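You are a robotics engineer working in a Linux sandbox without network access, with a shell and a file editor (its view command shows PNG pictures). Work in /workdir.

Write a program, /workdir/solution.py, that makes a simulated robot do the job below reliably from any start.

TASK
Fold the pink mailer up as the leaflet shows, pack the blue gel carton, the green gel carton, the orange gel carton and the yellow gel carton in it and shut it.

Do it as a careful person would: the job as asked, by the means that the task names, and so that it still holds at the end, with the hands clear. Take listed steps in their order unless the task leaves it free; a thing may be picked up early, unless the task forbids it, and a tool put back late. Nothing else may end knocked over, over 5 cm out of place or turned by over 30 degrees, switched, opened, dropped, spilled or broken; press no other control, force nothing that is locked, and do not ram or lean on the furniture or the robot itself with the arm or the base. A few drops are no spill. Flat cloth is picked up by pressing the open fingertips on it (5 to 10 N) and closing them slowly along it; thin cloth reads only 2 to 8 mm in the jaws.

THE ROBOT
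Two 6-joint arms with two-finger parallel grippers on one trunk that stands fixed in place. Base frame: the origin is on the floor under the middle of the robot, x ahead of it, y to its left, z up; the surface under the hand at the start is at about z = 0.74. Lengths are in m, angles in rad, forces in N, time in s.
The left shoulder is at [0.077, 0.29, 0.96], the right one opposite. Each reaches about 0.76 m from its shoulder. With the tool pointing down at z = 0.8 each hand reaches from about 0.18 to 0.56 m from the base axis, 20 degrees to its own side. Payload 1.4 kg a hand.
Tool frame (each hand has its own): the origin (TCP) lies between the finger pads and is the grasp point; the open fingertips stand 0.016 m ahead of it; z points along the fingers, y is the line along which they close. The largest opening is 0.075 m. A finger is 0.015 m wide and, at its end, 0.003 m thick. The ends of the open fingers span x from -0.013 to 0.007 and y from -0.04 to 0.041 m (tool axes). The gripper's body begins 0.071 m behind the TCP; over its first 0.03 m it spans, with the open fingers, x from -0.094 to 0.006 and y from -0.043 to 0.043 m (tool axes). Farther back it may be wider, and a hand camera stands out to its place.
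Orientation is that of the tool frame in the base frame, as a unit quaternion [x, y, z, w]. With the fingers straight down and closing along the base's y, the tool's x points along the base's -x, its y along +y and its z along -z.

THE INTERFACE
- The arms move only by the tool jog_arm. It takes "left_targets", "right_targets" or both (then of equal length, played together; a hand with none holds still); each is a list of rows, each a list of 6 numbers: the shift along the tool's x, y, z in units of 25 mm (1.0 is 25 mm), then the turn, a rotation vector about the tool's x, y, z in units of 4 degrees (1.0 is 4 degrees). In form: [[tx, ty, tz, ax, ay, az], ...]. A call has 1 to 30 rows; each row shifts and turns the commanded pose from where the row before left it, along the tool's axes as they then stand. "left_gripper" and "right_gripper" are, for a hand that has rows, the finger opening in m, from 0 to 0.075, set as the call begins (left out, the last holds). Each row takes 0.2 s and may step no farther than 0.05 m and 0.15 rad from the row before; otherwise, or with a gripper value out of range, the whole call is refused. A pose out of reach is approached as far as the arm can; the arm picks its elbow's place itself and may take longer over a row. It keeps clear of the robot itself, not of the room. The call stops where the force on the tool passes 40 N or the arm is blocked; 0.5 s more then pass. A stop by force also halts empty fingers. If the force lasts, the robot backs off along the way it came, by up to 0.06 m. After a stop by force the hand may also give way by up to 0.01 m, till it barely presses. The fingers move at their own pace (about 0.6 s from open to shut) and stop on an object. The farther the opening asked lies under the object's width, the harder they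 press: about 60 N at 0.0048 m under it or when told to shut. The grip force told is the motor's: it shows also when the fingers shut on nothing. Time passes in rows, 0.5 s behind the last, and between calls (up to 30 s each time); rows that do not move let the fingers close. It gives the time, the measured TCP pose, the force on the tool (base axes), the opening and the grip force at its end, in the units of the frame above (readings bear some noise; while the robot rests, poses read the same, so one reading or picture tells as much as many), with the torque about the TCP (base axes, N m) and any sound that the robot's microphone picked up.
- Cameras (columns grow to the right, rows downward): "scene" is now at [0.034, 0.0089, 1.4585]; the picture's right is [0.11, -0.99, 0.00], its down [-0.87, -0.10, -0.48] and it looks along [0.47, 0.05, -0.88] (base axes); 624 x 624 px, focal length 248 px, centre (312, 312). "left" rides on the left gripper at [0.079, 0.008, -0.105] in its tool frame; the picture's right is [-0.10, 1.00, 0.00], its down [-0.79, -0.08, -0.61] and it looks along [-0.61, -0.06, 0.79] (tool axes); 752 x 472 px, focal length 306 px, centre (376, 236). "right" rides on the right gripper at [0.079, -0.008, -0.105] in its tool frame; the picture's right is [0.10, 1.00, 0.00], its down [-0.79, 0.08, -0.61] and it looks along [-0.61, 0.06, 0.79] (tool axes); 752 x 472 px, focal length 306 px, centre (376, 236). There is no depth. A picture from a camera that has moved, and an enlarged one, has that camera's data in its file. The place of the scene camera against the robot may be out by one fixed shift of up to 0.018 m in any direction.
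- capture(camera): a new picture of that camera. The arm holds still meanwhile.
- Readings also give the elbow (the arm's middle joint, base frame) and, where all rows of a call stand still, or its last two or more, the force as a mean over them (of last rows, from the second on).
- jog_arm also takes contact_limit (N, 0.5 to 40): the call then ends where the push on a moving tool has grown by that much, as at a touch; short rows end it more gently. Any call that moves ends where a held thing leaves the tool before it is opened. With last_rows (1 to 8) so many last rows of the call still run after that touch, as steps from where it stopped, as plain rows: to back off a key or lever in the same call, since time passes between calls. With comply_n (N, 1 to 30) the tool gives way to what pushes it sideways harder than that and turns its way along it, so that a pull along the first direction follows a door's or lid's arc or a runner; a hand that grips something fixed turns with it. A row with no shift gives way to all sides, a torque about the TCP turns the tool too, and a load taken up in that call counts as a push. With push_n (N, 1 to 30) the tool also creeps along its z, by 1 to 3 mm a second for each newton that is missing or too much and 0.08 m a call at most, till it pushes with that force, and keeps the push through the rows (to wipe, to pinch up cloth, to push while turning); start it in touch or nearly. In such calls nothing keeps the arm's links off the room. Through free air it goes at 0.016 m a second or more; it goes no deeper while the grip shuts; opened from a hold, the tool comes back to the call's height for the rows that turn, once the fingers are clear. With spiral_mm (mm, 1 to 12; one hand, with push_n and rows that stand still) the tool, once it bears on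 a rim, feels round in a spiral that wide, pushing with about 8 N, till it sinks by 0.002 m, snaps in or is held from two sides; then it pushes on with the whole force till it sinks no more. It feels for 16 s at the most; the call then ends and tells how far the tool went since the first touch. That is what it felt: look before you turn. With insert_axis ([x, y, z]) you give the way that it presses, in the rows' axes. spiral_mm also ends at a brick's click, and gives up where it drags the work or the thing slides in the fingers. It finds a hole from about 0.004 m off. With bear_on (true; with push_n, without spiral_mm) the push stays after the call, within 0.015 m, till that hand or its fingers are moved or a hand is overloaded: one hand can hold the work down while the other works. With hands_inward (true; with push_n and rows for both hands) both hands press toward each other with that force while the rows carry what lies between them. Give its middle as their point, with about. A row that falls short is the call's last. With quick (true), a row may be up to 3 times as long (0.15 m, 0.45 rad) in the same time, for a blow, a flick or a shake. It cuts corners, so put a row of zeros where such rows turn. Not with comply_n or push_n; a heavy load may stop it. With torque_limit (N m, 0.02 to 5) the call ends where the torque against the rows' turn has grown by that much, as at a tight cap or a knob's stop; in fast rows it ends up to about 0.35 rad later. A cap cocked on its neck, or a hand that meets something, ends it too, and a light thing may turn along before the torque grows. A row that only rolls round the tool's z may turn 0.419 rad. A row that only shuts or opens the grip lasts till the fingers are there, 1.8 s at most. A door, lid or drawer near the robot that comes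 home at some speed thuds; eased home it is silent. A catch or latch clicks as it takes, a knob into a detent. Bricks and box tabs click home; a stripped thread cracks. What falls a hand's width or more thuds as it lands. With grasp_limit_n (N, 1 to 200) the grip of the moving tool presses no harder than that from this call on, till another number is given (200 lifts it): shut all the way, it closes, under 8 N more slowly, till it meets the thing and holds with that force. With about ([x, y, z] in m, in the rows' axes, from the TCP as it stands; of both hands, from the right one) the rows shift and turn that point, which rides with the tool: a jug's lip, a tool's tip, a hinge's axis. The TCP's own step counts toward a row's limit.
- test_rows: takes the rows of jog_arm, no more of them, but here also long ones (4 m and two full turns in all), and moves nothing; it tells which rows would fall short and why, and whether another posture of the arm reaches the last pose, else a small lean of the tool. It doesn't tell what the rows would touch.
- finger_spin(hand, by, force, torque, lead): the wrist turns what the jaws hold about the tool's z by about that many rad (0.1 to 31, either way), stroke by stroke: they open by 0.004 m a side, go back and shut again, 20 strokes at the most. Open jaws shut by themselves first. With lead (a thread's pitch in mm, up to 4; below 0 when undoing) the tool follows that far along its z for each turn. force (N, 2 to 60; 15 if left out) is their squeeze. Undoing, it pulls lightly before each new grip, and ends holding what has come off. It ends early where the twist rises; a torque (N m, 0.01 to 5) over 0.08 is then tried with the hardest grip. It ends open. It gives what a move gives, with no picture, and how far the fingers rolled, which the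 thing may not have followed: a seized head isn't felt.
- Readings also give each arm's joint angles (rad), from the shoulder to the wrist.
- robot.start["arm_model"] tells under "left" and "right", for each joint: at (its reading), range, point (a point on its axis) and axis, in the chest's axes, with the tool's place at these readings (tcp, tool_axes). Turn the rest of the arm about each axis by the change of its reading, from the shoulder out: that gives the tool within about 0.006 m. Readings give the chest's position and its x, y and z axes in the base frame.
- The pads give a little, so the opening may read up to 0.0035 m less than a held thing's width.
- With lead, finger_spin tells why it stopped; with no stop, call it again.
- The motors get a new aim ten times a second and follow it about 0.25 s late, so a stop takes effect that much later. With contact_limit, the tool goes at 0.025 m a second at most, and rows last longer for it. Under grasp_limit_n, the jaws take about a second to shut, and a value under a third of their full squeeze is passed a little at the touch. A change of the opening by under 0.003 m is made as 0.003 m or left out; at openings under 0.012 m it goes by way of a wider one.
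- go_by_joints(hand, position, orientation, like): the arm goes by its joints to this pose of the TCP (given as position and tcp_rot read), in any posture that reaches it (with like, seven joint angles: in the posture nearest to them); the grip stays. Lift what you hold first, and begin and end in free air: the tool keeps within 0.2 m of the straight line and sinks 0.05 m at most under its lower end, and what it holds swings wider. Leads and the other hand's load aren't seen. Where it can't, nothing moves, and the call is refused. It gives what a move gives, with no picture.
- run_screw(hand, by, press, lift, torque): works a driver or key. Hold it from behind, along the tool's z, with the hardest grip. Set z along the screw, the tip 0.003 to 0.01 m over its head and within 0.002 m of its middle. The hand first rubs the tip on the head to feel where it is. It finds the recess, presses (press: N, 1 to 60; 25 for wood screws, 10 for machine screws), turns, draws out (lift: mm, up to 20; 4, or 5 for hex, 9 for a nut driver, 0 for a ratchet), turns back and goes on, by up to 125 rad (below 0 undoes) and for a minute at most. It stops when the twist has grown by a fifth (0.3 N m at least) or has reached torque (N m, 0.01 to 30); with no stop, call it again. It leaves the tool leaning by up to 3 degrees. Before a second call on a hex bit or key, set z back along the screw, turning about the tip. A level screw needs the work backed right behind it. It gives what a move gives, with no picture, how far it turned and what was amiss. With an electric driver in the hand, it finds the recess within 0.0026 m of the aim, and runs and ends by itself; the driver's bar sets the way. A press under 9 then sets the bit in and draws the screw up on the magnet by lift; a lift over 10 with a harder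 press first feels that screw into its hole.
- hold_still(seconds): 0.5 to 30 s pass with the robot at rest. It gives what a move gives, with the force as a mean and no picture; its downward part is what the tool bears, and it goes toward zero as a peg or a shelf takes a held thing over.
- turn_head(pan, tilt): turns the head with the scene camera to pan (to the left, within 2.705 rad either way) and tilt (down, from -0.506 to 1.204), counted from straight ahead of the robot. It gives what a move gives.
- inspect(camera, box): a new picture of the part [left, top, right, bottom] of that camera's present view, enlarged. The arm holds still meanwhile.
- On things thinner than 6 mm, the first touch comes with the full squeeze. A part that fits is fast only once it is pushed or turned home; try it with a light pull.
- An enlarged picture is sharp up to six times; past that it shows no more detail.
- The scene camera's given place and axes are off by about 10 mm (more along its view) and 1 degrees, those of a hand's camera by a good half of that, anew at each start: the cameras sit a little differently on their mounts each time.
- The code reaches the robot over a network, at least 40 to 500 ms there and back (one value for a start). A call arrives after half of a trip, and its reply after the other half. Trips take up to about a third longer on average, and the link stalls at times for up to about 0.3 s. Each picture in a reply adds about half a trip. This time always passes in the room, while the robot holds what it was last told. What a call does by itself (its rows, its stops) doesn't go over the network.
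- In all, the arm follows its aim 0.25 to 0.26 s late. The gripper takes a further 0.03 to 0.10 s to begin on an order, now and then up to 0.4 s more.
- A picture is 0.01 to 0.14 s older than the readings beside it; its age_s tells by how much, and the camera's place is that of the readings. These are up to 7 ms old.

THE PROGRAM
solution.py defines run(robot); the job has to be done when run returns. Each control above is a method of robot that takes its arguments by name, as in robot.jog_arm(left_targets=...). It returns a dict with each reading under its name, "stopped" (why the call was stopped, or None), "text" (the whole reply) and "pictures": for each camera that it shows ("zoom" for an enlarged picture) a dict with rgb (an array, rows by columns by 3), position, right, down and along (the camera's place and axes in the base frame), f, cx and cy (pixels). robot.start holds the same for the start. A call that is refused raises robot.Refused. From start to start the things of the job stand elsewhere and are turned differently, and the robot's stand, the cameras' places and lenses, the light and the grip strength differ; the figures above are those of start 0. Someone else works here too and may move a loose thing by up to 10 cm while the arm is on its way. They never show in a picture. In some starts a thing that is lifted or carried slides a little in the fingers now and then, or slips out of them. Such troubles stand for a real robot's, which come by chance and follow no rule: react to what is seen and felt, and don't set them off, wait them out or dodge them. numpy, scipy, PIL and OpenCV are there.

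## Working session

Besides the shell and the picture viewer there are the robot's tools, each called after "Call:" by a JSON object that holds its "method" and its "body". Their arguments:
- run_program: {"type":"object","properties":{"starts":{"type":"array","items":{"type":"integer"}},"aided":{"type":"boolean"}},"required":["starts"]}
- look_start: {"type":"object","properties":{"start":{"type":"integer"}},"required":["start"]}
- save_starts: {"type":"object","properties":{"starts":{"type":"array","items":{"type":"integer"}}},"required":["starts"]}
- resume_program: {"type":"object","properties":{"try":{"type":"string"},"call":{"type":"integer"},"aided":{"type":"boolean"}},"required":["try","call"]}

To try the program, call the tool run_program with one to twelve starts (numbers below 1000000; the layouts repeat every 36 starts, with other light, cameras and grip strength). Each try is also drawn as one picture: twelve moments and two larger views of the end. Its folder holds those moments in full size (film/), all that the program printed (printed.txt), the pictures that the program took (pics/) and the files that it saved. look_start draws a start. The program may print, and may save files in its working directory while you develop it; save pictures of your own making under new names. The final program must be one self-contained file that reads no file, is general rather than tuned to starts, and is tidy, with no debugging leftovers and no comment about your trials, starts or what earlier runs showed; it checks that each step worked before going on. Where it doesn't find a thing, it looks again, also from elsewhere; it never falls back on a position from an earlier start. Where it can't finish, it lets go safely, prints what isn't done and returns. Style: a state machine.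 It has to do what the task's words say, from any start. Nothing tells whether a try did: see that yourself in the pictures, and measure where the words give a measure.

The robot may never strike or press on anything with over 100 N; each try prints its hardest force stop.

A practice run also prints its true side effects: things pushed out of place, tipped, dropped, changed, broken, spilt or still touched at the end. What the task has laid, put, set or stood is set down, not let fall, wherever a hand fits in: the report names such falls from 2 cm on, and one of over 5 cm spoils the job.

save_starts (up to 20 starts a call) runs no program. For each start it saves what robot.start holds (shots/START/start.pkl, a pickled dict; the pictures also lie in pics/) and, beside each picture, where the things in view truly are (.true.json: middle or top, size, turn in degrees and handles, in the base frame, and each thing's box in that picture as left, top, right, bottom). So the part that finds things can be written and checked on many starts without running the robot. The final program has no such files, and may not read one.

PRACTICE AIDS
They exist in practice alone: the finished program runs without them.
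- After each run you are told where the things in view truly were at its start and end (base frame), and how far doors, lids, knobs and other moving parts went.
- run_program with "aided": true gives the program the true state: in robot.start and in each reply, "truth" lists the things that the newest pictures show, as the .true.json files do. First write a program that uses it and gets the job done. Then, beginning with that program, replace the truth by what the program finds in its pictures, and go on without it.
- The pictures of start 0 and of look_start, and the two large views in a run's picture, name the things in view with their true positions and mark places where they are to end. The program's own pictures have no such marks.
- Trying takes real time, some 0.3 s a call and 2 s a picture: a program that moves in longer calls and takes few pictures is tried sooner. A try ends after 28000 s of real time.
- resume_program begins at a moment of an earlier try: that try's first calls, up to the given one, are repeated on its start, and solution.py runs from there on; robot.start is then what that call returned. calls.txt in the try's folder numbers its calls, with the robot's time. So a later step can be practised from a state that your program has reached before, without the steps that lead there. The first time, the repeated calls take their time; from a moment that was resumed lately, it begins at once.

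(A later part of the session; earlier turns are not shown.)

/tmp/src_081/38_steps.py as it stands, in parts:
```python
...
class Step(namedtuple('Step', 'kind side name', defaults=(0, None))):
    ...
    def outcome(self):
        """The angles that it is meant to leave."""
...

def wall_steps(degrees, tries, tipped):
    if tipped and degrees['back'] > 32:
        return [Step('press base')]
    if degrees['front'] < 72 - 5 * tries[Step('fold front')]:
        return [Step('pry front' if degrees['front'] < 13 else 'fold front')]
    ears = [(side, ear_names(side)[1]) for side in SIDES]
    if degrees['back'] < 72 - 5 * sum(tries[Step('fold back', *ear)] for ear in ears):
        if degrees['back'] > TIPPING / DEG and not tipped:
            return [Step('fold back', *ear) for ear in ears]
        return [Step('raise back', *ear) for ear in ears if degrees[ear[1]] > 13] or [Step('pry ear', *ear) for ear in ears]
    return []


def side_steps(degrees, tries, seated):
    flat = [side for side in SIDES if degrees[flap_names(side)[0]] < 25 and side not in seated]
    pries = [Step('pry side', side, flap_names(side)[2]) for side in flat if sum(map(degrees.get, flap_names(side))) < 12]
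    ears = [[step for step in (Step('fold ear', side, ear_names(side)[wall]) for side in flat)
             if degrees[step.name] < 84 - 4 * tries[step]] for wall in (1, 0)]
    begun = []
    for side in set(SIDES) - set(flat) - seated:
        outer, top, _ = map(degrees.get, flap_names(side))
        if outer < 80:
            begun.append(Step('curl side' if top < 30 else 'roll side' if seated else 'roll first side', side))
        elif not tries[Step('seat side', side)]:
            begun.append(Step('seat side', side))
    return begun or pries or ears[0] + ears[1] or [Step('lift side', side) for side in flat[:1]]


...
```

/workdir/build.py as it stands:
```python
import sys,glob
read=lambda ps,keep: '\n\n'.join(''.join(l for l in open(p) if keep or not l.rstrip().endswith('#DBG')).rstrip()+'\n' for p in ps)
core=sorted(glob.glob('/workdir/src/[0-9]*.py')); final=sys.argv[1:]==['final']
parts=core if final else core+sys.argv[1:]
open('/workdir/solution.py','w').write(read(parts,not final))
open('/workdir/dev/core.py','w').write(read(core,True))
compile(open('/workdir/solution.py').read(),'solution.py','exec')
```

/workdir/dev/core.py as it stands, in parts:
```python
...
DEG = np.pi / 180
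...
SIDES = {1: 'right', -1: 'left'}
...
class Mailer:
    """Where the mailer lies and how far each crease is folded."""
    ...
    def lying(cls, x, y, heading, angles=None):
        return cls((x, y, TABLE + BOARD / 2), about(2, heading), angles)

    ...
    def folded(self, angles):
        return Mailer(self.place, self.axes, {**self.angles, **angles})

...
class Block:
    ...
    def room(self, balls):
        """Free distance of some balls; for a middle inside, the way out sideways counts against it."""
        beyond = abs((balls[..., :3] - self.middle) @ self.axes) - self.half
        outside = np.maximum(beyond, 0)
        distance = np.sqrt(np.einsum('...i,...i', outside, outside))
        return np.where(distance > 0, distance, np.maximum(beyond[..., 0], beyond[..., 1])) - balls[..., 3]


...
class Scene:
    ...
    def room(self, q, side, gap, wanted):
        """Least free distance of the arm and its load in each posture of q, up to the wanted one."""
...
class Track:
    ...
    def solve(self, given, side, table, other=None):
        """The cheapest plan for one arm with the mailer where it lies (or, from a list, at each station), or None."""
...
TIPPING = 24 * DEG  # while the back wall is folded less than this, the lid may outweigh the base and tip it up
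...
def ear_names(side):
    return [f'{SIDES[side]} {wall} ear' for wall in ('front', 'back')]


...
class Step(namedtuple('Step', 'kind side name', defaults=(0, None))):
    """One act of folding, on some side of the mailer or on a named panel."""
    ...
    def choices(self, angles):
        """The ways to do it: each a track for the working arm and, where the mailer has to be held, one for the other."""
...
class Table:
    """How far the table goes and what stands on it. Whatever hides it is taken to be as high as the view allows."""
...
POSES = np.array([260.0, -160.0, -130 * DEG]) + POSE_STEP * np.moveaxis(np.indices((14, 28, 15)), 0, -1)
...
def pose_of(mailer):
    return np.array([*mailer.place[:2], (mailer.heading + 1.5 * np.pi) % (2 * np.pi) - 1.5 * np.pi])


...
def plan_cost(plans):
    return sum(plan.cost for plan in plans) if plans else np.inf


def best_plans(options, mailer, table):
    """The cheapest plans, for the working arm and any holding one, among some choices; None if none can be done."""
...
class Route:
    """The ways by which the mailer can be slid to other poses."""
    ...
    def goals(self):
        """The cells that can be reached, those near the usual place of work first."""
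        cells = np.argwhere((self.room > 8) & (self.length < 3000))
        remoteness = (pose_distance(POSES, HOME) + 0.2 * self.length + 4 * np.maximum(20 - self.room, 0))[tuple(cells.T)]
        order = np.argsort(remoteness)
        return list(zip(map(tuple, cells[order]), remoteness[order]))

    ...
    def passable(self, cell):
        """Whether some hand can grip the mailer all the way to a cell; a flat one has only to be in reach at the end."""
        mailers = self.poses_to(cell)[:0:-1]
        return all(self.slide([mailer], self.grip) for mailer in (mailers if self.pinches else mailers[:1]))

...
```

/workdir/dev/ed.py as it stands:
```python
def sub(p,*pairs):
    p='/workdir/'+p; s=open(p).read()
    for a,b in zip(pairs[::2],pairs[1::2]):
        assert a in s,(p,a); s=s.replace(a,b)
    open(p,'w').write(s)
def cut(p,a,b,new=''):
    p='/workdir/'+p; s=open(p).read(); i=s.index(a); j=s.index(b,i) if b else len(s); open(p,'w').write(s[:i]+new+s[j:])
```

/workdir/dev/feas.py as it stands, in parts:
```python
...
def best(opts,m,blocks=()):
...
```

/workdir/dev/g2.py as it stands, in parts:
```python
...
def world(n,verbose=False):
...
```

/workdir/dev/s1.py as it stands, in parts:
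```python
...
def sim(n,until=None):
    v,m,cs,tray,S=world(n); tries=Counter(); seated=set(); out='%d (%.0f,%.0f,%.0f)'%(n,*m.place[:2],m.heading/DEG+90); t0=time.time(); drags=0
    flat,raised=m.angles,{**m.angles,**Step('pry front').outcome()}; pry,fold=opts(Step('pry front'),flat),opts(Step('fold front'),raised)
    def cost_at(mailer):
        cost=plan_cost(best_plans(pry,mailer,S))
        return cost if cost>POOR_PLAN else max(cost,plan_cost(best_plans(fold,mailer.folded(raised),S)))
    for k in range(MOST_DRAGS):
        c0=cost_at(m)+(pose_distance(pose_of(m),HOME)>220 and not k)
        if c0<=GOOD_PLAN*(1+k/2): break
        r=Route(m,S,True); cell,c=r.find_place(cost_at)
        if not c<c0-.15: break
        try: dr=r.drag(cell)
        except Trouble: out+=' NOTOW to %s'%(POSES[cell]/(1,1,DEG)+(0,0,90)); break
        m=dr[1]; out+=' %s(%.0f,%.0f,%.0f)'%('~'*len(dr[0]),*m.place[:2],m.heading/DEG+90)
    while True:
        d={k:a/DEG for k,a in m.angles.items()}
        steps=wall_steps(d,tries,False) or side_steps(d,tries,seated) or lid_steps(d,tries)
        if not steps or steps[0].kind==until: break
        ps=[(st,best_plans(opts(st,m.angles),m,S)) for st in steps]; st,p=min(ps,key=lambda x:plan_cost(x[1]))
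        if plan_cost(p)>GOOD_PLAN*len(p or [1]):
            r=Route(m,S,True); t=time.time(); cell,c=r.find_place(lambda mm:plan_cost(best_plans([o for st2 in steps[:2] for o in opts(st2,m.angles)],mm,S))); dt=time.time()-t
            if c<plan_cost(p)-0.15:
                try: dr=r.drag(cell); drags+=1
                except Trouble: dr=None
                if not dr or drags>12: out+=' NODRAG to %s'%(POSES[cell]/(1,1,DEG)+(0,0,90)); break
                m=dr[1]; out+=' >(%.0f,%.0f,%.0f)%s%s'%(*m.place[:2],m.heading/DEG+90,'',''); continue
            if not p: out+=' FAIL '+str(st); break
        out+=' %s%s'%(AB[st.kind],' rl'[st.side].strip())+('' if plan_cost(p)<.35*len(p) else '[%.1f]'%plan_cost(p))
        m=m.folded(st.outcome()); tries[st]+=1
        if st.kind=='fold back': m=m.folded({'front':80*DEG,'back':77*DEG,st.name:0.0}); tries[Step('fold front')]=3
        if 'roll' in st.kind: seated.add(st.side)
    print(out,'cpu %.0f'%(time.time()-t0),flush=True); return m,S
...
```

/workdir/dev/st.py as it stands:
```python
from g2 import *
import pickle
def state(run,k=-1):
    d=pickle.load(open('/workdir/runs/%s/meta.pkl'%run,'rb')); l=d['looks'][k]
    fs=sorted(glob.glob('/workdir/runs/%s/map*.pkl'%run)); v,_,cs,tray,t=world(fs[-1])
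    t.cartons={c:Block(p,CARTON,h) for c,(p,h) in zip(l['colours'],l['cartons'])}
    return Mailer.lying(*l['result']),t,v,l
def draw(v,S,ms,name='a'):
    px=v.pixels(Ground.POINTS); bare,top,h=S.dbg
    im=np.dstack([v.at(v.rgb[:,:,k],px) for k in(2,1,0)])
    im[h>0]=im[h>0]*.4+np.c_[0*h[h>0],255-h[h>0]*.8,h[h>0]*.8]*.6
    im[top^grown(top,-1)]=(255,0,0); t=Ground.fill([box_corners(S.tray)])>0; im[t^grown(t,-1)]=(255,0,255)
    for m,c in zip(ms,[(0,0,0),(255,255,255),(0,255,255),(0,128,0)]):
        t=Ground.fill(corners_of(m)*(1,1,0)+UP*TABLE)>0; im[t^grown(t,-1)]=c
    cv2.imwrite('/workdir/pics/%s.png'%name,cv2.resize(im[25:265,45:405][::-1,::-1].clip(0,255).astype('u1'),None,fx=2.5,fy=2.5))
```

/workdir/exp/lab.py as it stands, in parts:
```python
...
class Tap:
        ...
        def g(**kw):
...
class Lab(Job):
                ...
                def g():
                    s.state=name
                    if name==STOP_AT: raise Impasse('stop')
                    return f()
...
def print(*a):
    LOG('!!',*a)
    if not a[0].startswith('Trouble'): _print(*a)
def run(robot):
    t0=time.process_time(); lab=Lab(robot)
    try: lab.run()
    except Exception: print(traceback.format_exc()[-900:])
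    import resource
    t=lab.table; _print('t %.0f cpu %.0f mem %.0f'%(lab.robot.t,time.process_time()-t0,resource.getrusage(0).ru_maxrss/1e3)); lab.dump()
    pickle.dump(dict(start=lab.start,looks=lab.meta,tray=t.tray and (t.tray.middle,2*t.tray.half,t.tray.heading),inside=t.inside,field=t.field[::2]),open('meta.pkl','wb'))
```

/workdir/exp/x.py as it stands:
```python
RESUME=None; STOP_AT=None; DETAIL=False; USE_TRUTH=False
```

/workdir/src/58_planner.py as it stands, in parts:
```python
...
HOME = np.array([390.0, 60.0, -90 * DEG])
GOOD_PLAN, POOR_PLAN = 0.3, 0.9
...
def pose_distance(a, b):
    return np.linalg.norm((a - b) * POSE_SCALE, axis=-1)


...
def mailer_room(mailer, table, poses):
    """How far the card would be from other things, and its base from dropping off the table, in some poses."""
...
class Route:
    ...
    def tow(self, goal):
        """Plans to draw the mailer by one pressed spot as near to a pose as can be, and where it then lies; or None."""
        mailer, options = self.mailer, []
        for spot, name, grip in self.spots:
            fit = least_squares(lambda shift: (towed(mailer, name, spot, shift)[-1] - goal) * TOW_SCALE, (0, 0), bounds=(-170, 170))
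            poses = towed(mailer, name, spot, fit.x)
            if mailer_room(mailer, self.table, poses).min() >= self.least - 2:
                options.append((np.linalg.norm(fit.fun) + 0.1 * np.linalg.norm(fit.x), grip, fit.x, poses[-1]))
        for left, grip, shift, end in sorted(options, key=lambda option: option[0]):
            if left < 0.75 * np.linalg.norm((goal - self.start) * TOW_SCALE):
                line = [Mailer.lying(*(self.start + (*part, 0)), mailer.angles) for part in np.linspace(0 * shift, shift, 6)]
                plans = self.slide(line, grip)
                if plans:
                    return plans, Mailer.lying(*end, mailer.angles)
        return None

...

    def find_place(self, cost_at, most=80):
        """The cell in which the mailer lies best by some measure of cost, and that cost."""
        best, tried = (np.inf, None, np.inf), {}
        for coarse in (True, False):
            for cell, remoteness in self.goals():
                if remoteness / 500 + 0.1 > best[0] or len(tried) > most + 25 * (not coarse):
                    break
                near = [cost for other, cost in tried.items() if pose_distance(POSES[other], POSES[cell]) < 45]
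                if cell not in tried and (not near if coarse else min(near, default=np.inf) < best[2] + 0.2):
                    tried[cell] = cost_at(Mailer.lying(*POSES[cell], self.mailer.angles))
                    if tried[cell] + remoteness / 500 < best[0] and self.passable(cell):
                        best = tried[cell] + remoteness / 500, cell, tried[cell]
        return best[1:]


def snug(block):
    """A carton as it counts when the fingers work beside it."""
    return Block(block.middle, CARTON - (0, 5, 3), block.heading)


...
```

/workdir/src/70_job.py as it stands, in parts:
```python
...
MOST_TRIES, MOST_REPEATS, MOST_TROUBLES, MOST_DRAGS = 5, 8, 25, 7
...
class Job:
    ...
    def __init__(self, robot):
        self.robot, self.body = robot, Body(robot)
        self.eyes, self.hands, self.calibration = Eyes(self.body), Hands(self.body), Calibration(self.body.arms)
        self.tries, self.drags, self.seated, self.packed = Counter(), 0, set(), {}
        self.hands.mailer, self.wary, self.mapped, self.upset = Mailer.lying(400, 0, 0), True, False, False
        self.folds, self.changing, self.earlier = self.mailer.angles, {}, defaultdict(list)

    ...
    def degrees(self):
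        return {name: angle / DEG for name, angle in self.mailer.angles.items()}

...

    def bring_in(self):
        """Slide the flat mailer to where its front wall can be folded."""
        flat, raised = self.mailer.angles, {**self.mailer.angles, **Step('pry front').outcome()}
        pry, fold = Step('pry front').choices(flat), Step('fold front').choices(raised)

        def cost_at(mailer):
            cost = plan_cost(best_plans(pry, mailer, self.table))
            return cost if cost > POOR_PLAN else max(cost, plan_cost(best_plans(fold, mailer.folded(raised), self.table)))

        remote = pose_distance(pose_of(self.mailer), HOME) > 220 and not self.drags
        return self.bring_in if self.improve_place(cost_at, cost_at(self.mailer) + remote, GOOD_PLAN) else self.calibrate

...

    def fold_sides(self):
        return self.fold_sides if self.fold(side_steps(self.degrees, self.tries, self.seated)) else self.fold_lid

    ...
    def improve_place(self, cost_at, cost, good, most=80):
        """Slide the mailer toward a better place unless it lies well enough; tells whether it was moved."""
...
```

```bash
cd /workdir; export OMP_NUM_THREADS=1; cat > /tmp/a.py <<'E'
import sys; sys.path.insert(0,'/workdir/dev')
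from s1 import *
from st import draw
v,m,cs,tray,S=world('/workdir/runs/081_start63/map1.pkl')
A={**m.angles,'front':82*DEG}; m=Mailer.lying(340,220,10*DEG,A)
ears=[(s,ear_names(s)[1]) for s in SIDES]
ch={}
for e in ears:
    B={**A,e[1]:24*DEG}; ch['raise '+e[1][0]]=(B,Step('raise back',*e).choices(B))
r=Route(m,S,True); g=r.goals(); print(len(g),r.least,list(ch))
E0=Table()
for cell,rem in g[::2]:
    p=POSES[cell]; out=''
    for a,o in ch.values():
        mm=Mailer.lying(*p,a); w,h=o[-1]
        for T in (S,E0):
          for t in (w,h): out+=' '+'/'.join('%.1f'%x.cost if x else '-' for x in (t.solve(mm,s,T) for s in (1,-1)))
          out+=' ;'
        out+=' |'
    print(p/(1,1,DEG)+(0,0,90),'room %.0f len %.0f'%(r.room[cell],r.length[cell]),out)
E
time python3 /tmp/a.py
```

```text
45 4 ['raise r', 'raise l']
[340. 180.  90.] room 24 len 53  -/- -/- ; -/- -/- ; | -/- -/- ; -/- -/- ; |
[360. 180.  90.] room 18 len 59  -/- 0.0/0.1 ; -/- 0.0/0.1 ; | -/- 0.0/0.1 ; -/- 0.0/0.1 ; |
[340. 140. 100.] room 24 len 80  -/- -/- ; -/- -/- ; | -/- -/- ; -/- -/- ; |
[360. 160. 100.] room 35 len 68  -/- 0.1/0.1 ; -/- 0.1/0.1 ; | -/- 0.1/0.1 ; -/- 0.1/0.1 ; |
[340. 160. 100.] room 36 len 60  -/- -/- ; -/- -/- ; | -/- -/- ; -/- -/- ; |
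[340. 200.  80.] room 13 len 66  -/- -/- ; -/- -/- ; | -/- -/- ; -/- -/- ; |
[380. 180. 100.] room 47 len 57  -/- 0.0/0.1 ; -/- 0.0/0.1 ; | -/- 0.0/0.1 ; -/- 0.0/0.1 ; |
[340. 180. 100.] room 36 len 40  -/- -/- ; -/- -/- ; | -/- -/- ; -/- -/- ; |
[400. 180. 100.] room 39 len 77  -/- 0.0/0.1 ; -/- 0.0/0.1 ; | -/- 0.0/0.1 ; -/- 0.0/0.1 ; |
[340. 200. 100.] room 36 len 20  -/- -/- ; -/- -/- ; | -/- -/- ; -/- -/- ; |
[320. 180. 100.] room 20 len 48  -/- -/- ; -/- -/- ; | -/- -/- ; -/- -/- ; |
[420. 180. 100.] room 26 len 97  -/- 0.0/0.1 ; -/- 0.0/0.1 ; | -/- 0.0/0.2 ; -/- 0.0/0.2 ; |
[400. 200. 100.] room 22 len 68  -/- 0.0/0.1 ; -/- 0.0/0.1 ; | -/- 0.0/0.3 ; -/- 0.0/0.3 ; |
[360. 220. 100.] room 37 len 20  -/- 0.1/0.1 ; -/- 0.1/0.1 ; | -/- 0.1/0.3 ; -/- 0.1/0.3 ; |
[380. 180.  90.] room 11 len 88  -/- 0.0/0.1 ; -/- 0.0/0.1 ; | -/- 0.0/0.1 ; -/- 0.0/0.1 ; |
[360. 240. 100.] room 22 len 28  -/- 0.1/0.2 ; -/- 0.1/0.2 ; | -/- 0.1/0.4 ; -/- 0.1/0.4 ; |
[420. 160. 100.] room 14 len 106  -/- 0.0/0.1 ; -/- 0.0/0.1 ; | -/- 0.0/0.1 ; -/- 0.0/0.1 ; |
[320. 240. 100.] room 20 len 28  -/- -/- ; -/- -/- ; | -/- -/- ; -/- -/- ; |
[380. 200.  90.] room 9 len 97  -/- 0.0/0.1 ; -/- 0.0/0.1 ; | -/- 0.0/0.2 ; -/- 0.0/0.2 ; |
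[320. 260. 100.] room 20 len 48  -/- -/- ; -/- -/- ; | -/- -/- ; -/- -/- ; |
[420. 200. 100.] room 11 len 103  -/- 0.0/0.1 ; -/- 0.0/0.1 ; | -/- 0.0/- ; -/- 0.0/- ; |
[400. 220. 100.] room 9 len 99  -/- 0.0/0.1 ; -/- 0.0/0.1 ; | -/- 0.0/- ; -/- 0.0/- ; |
[380. 240. 100.] room 9 len 87  -/- 0.0/0.1 ; -/- 0.0/0.1 ; | -/- 0.0/- ; -/- 0.0/- ; |
real	0m9.182s
user	0m9.023s
sys	0m0.156s
```

```bash
cd /workdir; ls pics | head -30
```

```text
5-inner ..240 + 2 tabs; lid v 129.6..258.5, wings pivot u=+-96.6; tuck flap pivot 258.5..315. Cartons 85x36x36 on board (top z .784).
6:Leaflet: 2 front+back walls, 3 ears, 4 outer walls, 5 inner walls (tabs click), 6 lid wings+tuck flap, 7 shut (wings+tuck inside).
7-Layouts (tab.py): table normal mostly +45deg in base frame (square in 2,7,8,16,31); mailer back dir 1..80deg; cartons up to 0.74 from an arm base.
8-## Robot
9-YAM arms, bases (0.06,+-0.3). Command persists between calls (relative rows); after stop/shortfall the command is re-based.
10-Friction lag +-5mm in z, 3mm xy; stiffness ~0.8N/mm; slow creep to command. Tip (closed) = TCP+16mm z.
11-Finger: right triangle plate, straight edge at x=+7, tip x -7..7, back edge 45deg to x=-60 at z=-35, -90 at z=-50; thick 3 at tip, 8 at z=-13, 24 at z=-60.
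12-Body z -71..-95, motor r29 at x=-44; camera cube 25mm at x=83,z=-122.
--
a.png
m_scene0.png
m_scene1.png
top0.png
top1.png
```

```bash
cd /workdir; export OMP_NUM_THREADS=1; cat > /tmp/a.py <<'E'
import sys; sys.path.insert(0,'/workdir/dev')
from s1 import *
E0=Table()
for back in (37,78):
  A={**Mailer.lying(0,0,0).angles,'back':back*DEG}; B={**A,'front':23*DEG}
  pry,fold=Step('pry front').choices(A),Step('fold front').choices(B)
  for p in [(390,60,0),(420,0,20),(440,-20,20),(420,60,40),(360,180,90),(400,100,60),(440,100,0),(460,0,-20)]:
    P=(p[0],p[1],(p[2]-90)*DEG); print(back,p,'%.2f %.2f'%(plan_cost(best_plans(pry,Mailer.lying(*P,A),E0)),plan_cost(best_plans(fold,Mailer.lying(*P,B),E0))))
for w in ('/workdir/runs/081_start63/map1.pkl',19):
  v,m,cs,tray,S=world(w); A=m.angles; ears=[(s,ear_names(s)[1]) for s in SIDES]; ch={}
  for e in ears:
    ch['pry '+e[1][0]]=(A,Step('pry ear',*e).choices(A)); B={**A,e[1]:24*DEG}; ch['raise '+e[1][0]]=(B,Step('raise back',*e).choices(B))
  r=Route(m,S,True); g=r.goals(); print(len(g),r.least,list(ch),pose_of(m))
  for cell,rem in g[:40:2]:
    p=POSES[cell]; c=[round(float(plan_cost(best_plans(o,Mailer.lying(*p,a),S))),1) for a,o in ch.values()]
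    if min(c[1],c[3])<9: print(p/(1,1,DEG)+(0,0,90),'room %.0f len %.0f'%(r.room[cell],r.length[cell]),c,r.passable(cell))
E
time python3 /tmp/a.py
```

```text
37 (390, 60, 0) inf 3.80
37 (420, 0, 20) 0.34 0.03
37 (440, -20, 20) 0.43 0.01
37 (420, 60, 40) 0.32 0.00
37 (360, 180, 90) 0.35 0.00
37 (400, 100, 60) 0.50 0.00
37 (440, 100, 0) inf inf
37 (460, 0, -20) 0.44 0.03
78 (390, 60, 0) inf inf
78 (420, 0, 20) inf inf
78 (440, -20, 20) inf inf
78 (420, 60, 40) 0.69 inf
78 (360, 180, 90) 0.45 inf
78 (400, 100, 60) 0.50 inf
78 (440, 100, 0) inf inf
78 (460, 0, -20) inf inf
130 -4.283081 ['pry r', 'raise r', 'pry l', 'raise l'] [334.2 213.7  -1.5]
[300. 220.  10.] room 25 len 123 [0.2, 0.7, 0.2, inf] True
[280. 220.  10.] room 34 len 143 [0.2, 0.7, 0.2, inf] True
[300. 240.  10.] room 24 len 132 [0.2, 0.6, 0.2, inf] True
[260. 220.  10.] room 24 len 163 [0.2, 0.4, 0.3, inf] True
[280. 240.  10.] room 43 len 152 [0.2, 0.4, 0.2, inf] True
[320. 260.   0.] room 26 len 170 [0.2, 0.7, 0.2, inf] True
[300. 240.   0.] room 15 len 142 [0.2, 0.7, 0.2, inf] True
[340. 260.   0.] room 17 len 190 [0.2, 0.7, 0.2, inf] True
[260. 240.  10.] room 24 len 172 [0.2, 0.3, 0.3, inf] True
[280. 260.  10.] room 31 len 160 [0.2, 0.3, 0.2, inf] True
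[260. 200.  20.] room 12 len 192 [0.3, 0.5, 2.7, inf] True
[300. 280.   0.] room 26 len 182 [0.2, 0.4, 0.2, inf] True
[260. 260.   0.] room 32 len 190 [0.2, 0.3, 0.2, inf] True
[260. 220.  20.] room 12 len 191 [0.2, 0.4, 2.6, 0.5] True
[280. 220.  20.] room 9 len 220 [0.2, 0.6, 2.6, 0.7] True
[280. 240.  30.] room 14 len 225 [0.3, inf, inf, 0.3] True
[340. 280. -10.] room 14 len 212 [0.2, 0.7, 0.2, inf] True
[260. 280.   0.] room 33 len 199 [0.2, 0.2, 0.2, inf] True
129 4 ['pry r', 'raise r', 'pry l', 'raise l'] [300.6 163.6  -0.5]
real	1m4.014s
user	1m3.812s
sys	0m0.192s
```

```bash
cd /workdir; export OMP_NUM_THREADS=1; ls -d runs/*_start19 runs/*_start55 runs/*_start91 2>/dev/null; cat > /tmp/a.py <<'E'
import sys; sys.path.insert(0,'/workdir/dev')
from s1 import *
from st import draw
v,m,cs,tray,S=world(19); A=m.angles; ears=[(s,ear_names(s)[1]) for s in SIDES]; ch={}
draw(v,S,[m])
F={**A,'front':23*DEG}; ch['pF']=(A,Step('pry front').choices(A)); ch['fF']=(F,Step('fold front').choices(F))
for e in ears:
    ch['pry '+e[1][0]]=(A,Step('pry ear',*e).choices(A)); B={**A,e[1]:24*DEG}; ch['raise '+e[1][0]]=(B,Step('raise back',*e).choices(B))
r=Route(m,S,True); g=r.goals(); print(len(g),r.least,list(ch),pose_of(m)/(1,1,DEG)+(0,0,90))
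for cell,rem in g:
    p=POSES[cell]; c=[round(float(plan_cost(best_plans(o,Mailer.lying(*p,a),S))),1) for a,o in ch.values()]
    if min(c[0],c[3],c[5])<9: print(p/(1,1,DEG)+(0,0,90),'room %.0f len %.0f'%(r.room[cell],r.length[cell]),c,r.passable(cell))
E
time python3 /tmp/a.py
```

```text
runs/079_start19
129 4 ['pF', 'fF', 'pry r', 'raise r', 'pry l', 'raise l'] [300.6 163.6  58.5]
[280. 220.  40.] room 26 len 120 [inf, inf, 2.6, inf, inf, 0.7] True
[320.  40.  80.] room 22 len 195 [0.6, inf, 0.5, inf, inf, inf] True
[300.  60.  80.] room 22 len 168 [0.6, inf, 0.5, inf, inf, inf] True
[260. 240.  30.] room 22 len 159 [inf, inf, 0.3, inf, inf, 0.4] True
[260. 240.  40.] room 22 len 146 [inf, inf, 0.3, inf, inf, 0.7] True
[300.  40.  80.] room 17 len 188 [0.6, inf, 0.4, inf, inf, inf] True
[300.  80.  80.] room 11 len 178 [0.6, inf, 0.5, inf, inf, inf] True
[280. 240.  40.] room 11 len 154 [inf, inf, 0.3, inf, inf, 0.6] True
[300.  40.  90.] room 14 len 202 [0.6, inf, 2.7, inf, inf, inf] True
[260. 260.  30.] room 13 len 183 [inf, inf, 0.2, inf, inf, 0.4] True
[320.  20.  90.] room 14 len 228 [0.5, inf, 2.7, inf, inf, inf] True
[340.   0.  90.] room 11 len 276 [0.5, inf, 2.7, inf, inf, inf] True
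[260. 260.  20.] room 8 len 268 [inf, inf, 0.2, 0.4, 2.6, 0.4] True
[280.  60.  90.] room 9 len 239 [0.5, inf, 2.7, inf, inf, inf] True
[260. 300.  10.] room 16 len 313 [inf, inf, 0.2, 0.3, 0.2, 0.6] True
[260. 280.  20.] room 9 len 280 [inf, inf, 0.2, 0.5, 2.6, 0.4] True
[280. 260.  90.] room 19 len 190 [0.5, inf, 2.7, inf, inf, inf] True
[260. 220. 100.] room 29 len 210 [0.5, inf, 0.5, inf, inf, inf] True
[280. 240. 100.] room 29 len 210 [0.5, inf, 0.5, inf, inf, inf] True
[260. 140. 100.] room 12 len 244 [0.5, inf, 0.6, inf, inf, inf] True
[260. 240. 100.] room 43 len 204 [0.5, inf, 0.5, inf, inf, inf] True
[300. 260. 100.] room 26 len 223 [0.4, inf, 0.5, inf, inf, inf] True
[260. 200. 100.] room 15 len 230 [0.5, inf, 0.5, inf, inf, inf] True
[280. 220. 100.] room 15 len 216 [0.5, inf, 0.5, inf, inf, inf] True
[280. 260. 100.] room 43 len 216 [0.5, inf, 0.5, inf, inf, inf] True
[260. 260. 100.] room 54 len 210 [0.5, inf, 0.6, inf, inf, inf] True
[300. 240. 100.] room 15 len 229 [0.4, inf, 0.5, inf, inf, inf] True
[300. 280. 100.] room 34 len 228 [0.4, inf, 0.5, inf, inf, inf] True
[280. 280. 100.] room 52 len 223 [0.5, inf, 0.6, inf, inf, inf] True
[260. 280. 100.] room 54 len 217 [0.5, inf, 0.6, inf, inf, inf] True
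[320. 280. 100.] room 17 len 248 [0.4, inf, 0.5, inf, inf, inf] True
[280. 300.  90.] room 17 len 230 [0.6, inf, inf, inf, inf, inf] True
[300. 300. 100.] room 28 len 248 [0.4, inf, inf, inf, inf, inf] True
[280. 300. 100.] room 47 len 243 [0.5, inf, inf, inf, inf, inf] True
[320. 260. 100.] room 12 len 254 [0.4, inf, 0.5, inf, inf, inf] True
[260. 300. 100.] room 54 len 237 [0.5, inf, inf, inf, inf, inf] True
[300. 340. 100.] room 23 len 288 [0.5, inf, inf, inf, inf, inf] True
[280. 340. 100.] room 42 len 283 [0.6, inf, inf, inf, inf, inf] True
[260. 340. 100.] room 54 len 277 [0.6, inf, inf, inf, inf, inf] True
[280. 360. 100.] room 29 len 303 [0.5, inf, inf, inf, inf, inf] True
[260. 360. 100.] room 41 len 297 [0.5, inf, inf, inf, inf, inf] True
[300. 360. 100.] room 18 len 308 [0.5, inf, inf, inf, inf, inf] True
[260. 380. 100.] room 26 len 317 [0.4, inf, inf, inf, inf, inf] True
[280. 380.  90.] room 14 len 313 [0.4, inf, inf, inf, inf, inf] True
[260. 360. -10.] room 10 len 681 [inf, inf, 0.3, 0.2, 0.6, inf] True
[280. 380. 100.] room 14 len 323 [0.5, inf, inf, inf, inf, inf] True
[260. 380. -20.] room 9 len 776 [inf, inf, 2.6, 0.4, inf, inf] True
real	1m54.087s
user	1m53.900s
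sys	0m0.172s
```

View /workdir/pics/a.png

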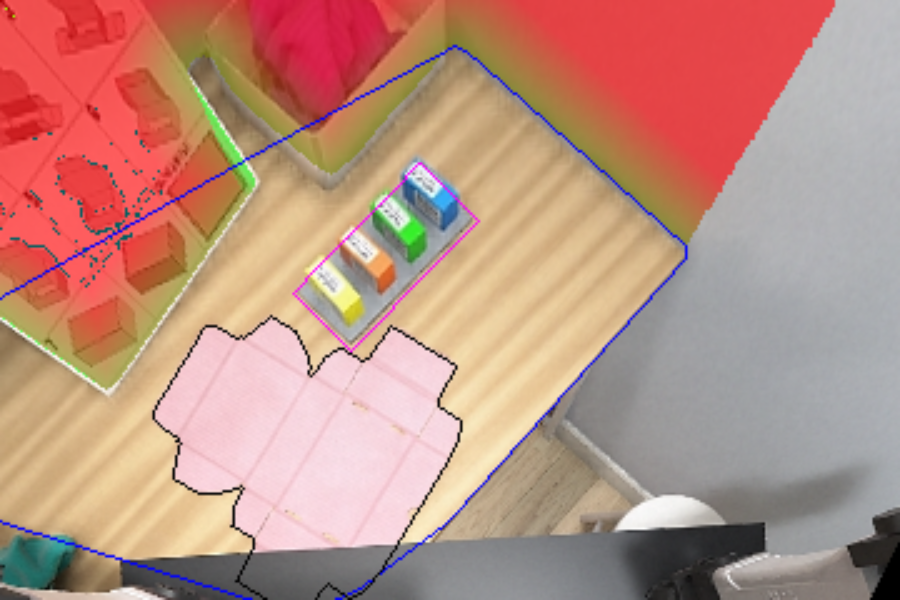

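```bash
cd /workdir; export OMP_NUM_THREADS=1; python3 - <<'E'
import sys; sys.path.insert(0,'dev')
from ed import *
cut('src/38_steps.py','def wall_steps(','def side_steps(','''def wall_steps(degrees, tries, tipped, first):
    """The steps to choose from for the front and back walls. The back one is folded right over only after the front one."""
    ears = [(side, ear_names(side)[1]) for side in SIDES]
    lid_down = tipped or degrees['back'] <= TIPPING / DEG
    if tipped and degrees['back'] > 32:
        return [Step('press base')]
    if degrees['front'] < 72 - 5 * tries[Step('fold front')] and not (first == 'back' and lid_down):
        return [Step('pry front' if degrees['front'] < 13 else 'fold front')]
    if lid_down:
        return [Step('raise back', *ear) for ear in ears if degrees[ear[1]] > 13] or [Step('pry ear', *ear) for ear in ears]
    if degrees['back'] < 72 - 5 * sum(tries[Step('fold back', *ear)] for ear in ears):
        return [Step('fold back', *ear) for ear in ears]
    return []


''')
sub('src/58_planner.py','''def snug(block):
''','''def wall_cost(wall, angles, table):
    """A function that tells how ill a mailer lies for prying up its front or back wall and folding it."""
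    ears = [(side, ear_names(side)[1]) for side in SIDES]
    steps = [(Step('pry front'), Step('fold front'))] if wall == 'front' else [(Step('pry ear', *ear), Step('raise back', *ear)) for ear in ears]
    options = [(pry.choices(angles), pry.outcome(), fold.choices({**angles, **pry.outcome()})) for pry, fold in steps]

    def cost_at(mailer):
        costs = [plan_cost(best_plans(pry, mailer, table)) for pry, _, _ in options]
        return min(cost if cost > POOR_PLAN else max(cost, plan_cost(best_plans(fold, mailer.folded(pried), table)))
                   for cost, (_, pried, fold) in zip(costs, options))

    return cost_at


def first_wall(mailer, table):
    """The wall to begin with: the front one, unless there is no place to fold it, or none after that to raise the lid."""
    for wall in ('front', 'back'):
        cell, cost = Route(mailer, table, True).find_place(wall_cost(wall, mailer.angles, table))
        if cost > 2 * POOR_PLAN:
            return 'back'
        mailer = Mailer.lying(*POSES[cell], {**mailer.angles, **Step('fold front').outcome()})
    return 'front'


def snug(block):
''')
cut('src/70_job.py','    def bring_in(self):','    def fold_sides(self):','''    def bring_in(self):
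        """Slide the flat mailer to where the first of its walls can be folded."""
        self.first = self.first or first_wall(self.mailer, self.table)
        cost_at = wall_cost(self.first, self.mailer.angles, self.table)
        remote = pose_distance(pose_of(self.mailer), HOME) > 220 and not self.drags
        return self.bring_in if self.improve_place(cost_at, cost_at(self.mailer) + remote, GOOD_PLAN) else self.calibrate

    def fold_walls(self):
        return self.fold_walls if self.fold(wall_steps(self.degrees, self.tries, self.hands.tipped, self.first)) else self.fold_sides

''')
sub('src/70_job.py','''self.folds, self.changing, self.earlier = self.mailer.angles, {}, defaultdict(list)''','''self.folds, self.changing, self.earlier, self.first = self.mailer.angles, {}, defaultdict(list), None''')
cut('dev/s1.py',"    flat,raised=m.angles","    for k in range(MOST_DRAGS)","    first=first_wall(m,S); out+=' [%s %.0fs]'%(first,time.time()-t0); cost_at=wall_cost(first,m.angles,S)\n")
sub('dev/s1.py',"wall_steps(d,tries,False)","wall_steps(d,tries,False,first)","m=dr[1]; out+=' >(%.0f,%.0f,%.0f)%s%s'%(*m.place[:2],m.heading/DEG+90,'',''); continue","m=dr[1]; out+=' %s(%.0f,%.0f,%.0f)'%('>' if r.pinches else '~'*len(dr[0]),*m.place[:2],m.heading/DEG+90); continue")
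E
python3 build.py exp/lab.py exp/x.py; cat > /tmp/a.py <<'E'
import sys; sys.path.insert(0,'/workdir/dev')
from s1 import *
import s1
sim(19)
W=world
s1.world=lambda n:W('/workdir/runs/081_start63/map1.pkl')
sim(63)
E
python3 /tmp/a.py
```

```text
19 (301,164,59) [back 2s] ~(199,304,34) ~(173,227,20) ~(271,293,11) pEr rBr ~(386,121,17) pF[0.4] fF fBr pSr >(400,60,0) pSl Er El Er El Lr Cr R1r Ll Cl R2l T Wr Wl cpu 77
63 (334,214,6) [back 10s] ~(276,285,-1) pEr rBr ~(379,126,-19) ~(402,41,-19) pF[0.4] fF fBr pSl >(320,100,10) pSr Er Er El El Lr Cr >(360,80,0) R1r Ll Cl >(380,60,-10) R2l >(380,20,0) T Wr Wl cpu 159
```

```bash
cd /workdir; export OMP_NUM_THREADS=1; python3 - <<'E'
import sys; sys.path.insert(0,'dev')
from ed import *
sub('src/58_planner.py','''            if mailer_room(mailer, self.table, poses).min() >= self.least - 2:
''','''            if mailer_room(mailer, self.table, poses).min() >= self.least - 2 and poses[-1, 0] > POSES[..., 0].min() - 10:
''')
E
python3 build.py exp/lab.py exp/x.py; cat > /tmp/a.py <<'E'
import sys; sys.path.insert(0,'/workdir/dev')
from s1 import *
for n in range(36):
    try: sim(n,'pry front' if n not in(19,) else 'fold front')
    except Exception as e: print(n,repr(e)[:80])
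E
time python3 /tmp/a.py
```

```text
0 (343,137,77) [front 62s] ~(320,30,54) ~~(360,100,30) cpu 80
1 (277,175,40) [front 73s] ~~(360,180,90) cpu 83
2 (298,-80,6) [front 114s] ~(361,16,20) cpu 127
3 (377,112,14) [front 82s] cpu 93
4 (286,175,45) [front 85s] ~(380,140,30) cpu 96
Still running in the background as job /tmp/bash_jobs.1000/531401a4a377 (pid 25156).
```

```bash
cd /workdir; kill -- -$(cat /tmp/bash_jobs.1000/531401a4a377/pid); export OMP_NUM_THREADS=1; python3 - <<'E'
import sys; sys.path.insert(0,'dev')
from ed import *
sub('src/58_planner.py','''    def find_place(self, cost_at, most=80):
        """The cell in which the mailer lies best by some measure of cost, and that cost."""
''','''    def find_place(self, cost_at, most=80, enough=0.0):
        """The cell in which the mailer lies best, or well enough, by some measure of cost; and that cost."""
''','''                if remoteness / 500 + 0.1 > best[0] or len(tried)''','''                if remoteness / 500 + 0.1 > best[0] or best[2] < enough or len(tried)''',
'''find_place(wall_cost(wall, mailer.angles, table))''','''find_place(wall_cost(wall, mailer.angles, table), enough=POOR_PLAN)''')
E
python3 build.py exp/lab.py exp/x.py; cat > /tmp/a.py <<'E'
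import sys; sys.path.insert(0,'/workdir/dev')
from s1 import *
import cProfile,pstats
cProfile.run('sim(1)','/tmp/prof'); pstats.Stats('/tmp/prof').sort_stats('cumtime').print_stats(22)
E
timeout 400 python3 /tmp/a.py | cut -c1-150
```

```text
1 (277,175,40) [front 6s] ~~(360,180,90) pF fF >(340,180,20) pEl rBl fBl pSr >(400,60,0) pSl Er El Er El Lr Cr R1r Ll Cl R2l T Wr Wl cpu 48
Thu Dec 31 06:47:42 2026    /tmp/prof

         26091094 function calls (26090720 primitive calls) in 48.797 seconds

   Ordered by: cumulative time
   List reduced from 620 to 22 due to restriction <22>

   ncalls  tottime  percall  cumtime  percall filename:lineno(function)
        1    0.000    0.000   48.797   48.797 {built-in method builtins.exec}
        1    0.001    0.001   48.797   48.797 <string>:1(<module>)
        1    0.002    0.002   48.796   48.796 /workdir/dev/s1.py:9(sim)
     2079    0.744    0.000   30.218    0.015 /workdir/dev/core.py:559(solve)
      468    0.005    0.000   28.117    0.060 /workdir/dev/core.py:2183(best_plans)
    13935    0.339    0.000   24.327    0.002 /workdir/dev/core.py:589(arm_cost)
        6    0.067    0.011   21.146    3.524 /workdir/dev/core.py:2333(find_place)
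       38    0.001    0.000   14.099    0.371 /workdir/dev/core.py:1158(choices)
    17381    6.600    0.000   13.133    0.001 /workdir/dev/core.py:310(card_room)
      152    0.001    0.000   12.829    0.084 /workdir/dev/core.py:2354(cost_at)
     1507    0.073    0.000   12.551    0.008 /workdir/dev/core.py:518(allow_for)
     1723    0.196    0.000   12.400    0.007 /workdir/dev/core.py:323(hand_room)
      199    0.001    0.000   11.562    0.058 /workdir/dev/s1.py:4(opts)
    13935    0.053    0.000   10.719    0.001 /workdir/dev/core.py:388(outer_room)
     1351    0.076    0.000   10.148    0.008 /workdir/dev/core.py:511(__init__)
       59    0.001    0.000    6.909    0.117 /workdir/dev/core.py:621(solve_pair)
      138    0.001    0.000    6.710    0.049 /workdir/dev/s1.py:26(<lambda>)
        1    0.002    0.002    6.312    6.312 /workdir/dev/core.py:2362(first_wall)
   170780    4.977    0.000    6.225    0.000 /workdir/dev/core.py:363(room)
       30    0.000    0.000    6.218    0.207 /workdir/dev/core.py:1146(with_holder)
       30    0.009    0.000    6.217    0.207 /workdir/dev/core.py:713(hold_track)
       13    0.002    0.000    4.586    0.353 /workdir/dev/core.py:766(stroke_stations)
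```

```bash
cd /workdir; export OMP_NUM_THREADS=1; cat > /tmp/a.py <<'E'
import sys; sys.path.insert(0,'/workdir/dev')
from s1 import *
for n in range(36):
    try: sim(n,'pry front')
    except Exception as e: print(n,repr(e)[:80])
E
time timeout 560 python3 /tmp/a.py
```

```text
0 (343,137,77) [front 4s] ~(320,30,54) ~~(360,100,30) cpu 23
1 (277,175,40) [front 5s] ~~(360,180,90) cpu 15
2 (298,-80,6) [front 6s] ~(361,16,20) cpu 19
3 (377,112,14) [front 4s] cpu 16
4 (286,175,45) [front 5s] ~(380,140,30) cpu 15
5 (312,94,65) [front 4s] ~(273,-11,43) ~(329,155,39) ~(283,98,27) ~(353,112,19) ~(359,120,20) cpu 40
6 (327,188,18) [front 10s] ~~(360,180,90) cpu 22
7 (400,-75,18) [front 5s] cpu 24
8 (368,5,30) [front 5s] ~(382,59,30) cpu 26
9 (366,333,78) [front 5s] ~(341,226,56) ~(398,249,44) cpu 27
10 (283,174,72) [front 5s] ~(291,65,51) ~(387,160,25) cpu 28
11 (316,192,62) [front 5s] ~(309,82,41) ~(352,166,28) ~(359,180,30) cpu 37
12 (343,79,30) [front 4s] ~(357,137,40) cpu 14
13 (304,177,64) [front 6s] ~~(360,120,80) cpu 16
14 (276,200,79) [front 7s] ~(352,174,91) cpu 16
15 (351,223,16) [front 7s] ~~(360,260,70) cpu 19
16 (291,4,-0) [front 5s] ~(381,82,20) cpu 19
17 (337,151,15) [front 5s] ~(360,140,20) cpu 16
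18 (342,192,51) [front 5s] ~(376,113,41) cpu 13
19 (301,164,59) [back 1s] ~~(260,300,10) pEr rBr cpu 17
20 (343,184,42) [front 5s] ~(361,225,32) cpu 15
21 (363,181,20) [front 5s] cpu 15
22 (342,109,23) [front 4s] ~(354,139,20) ~(360,140,20) cpu 29
23 (314,207,53) [front 5s] ~(261,307,73) ~(392,261,93) cpu 22
24 (327,205,78) [front 4s] ~(322,97,56) ~(389,199,33) cpu 23
25 (369,69,16) [front 4s] cpu 19
real	9m20.008s
user	9m17.677s
sys	0m2.217s
```

```bash
cd /workdir; cat exp/x.py; python3 build.py exp/lab.py exp/x.py; rm -rf /tmp/src_082; cp -r src /tmp/src_082
```

```text
RESUME=None; STOP_AT=None; DETAIL=False; USE_TRUTH=False
```

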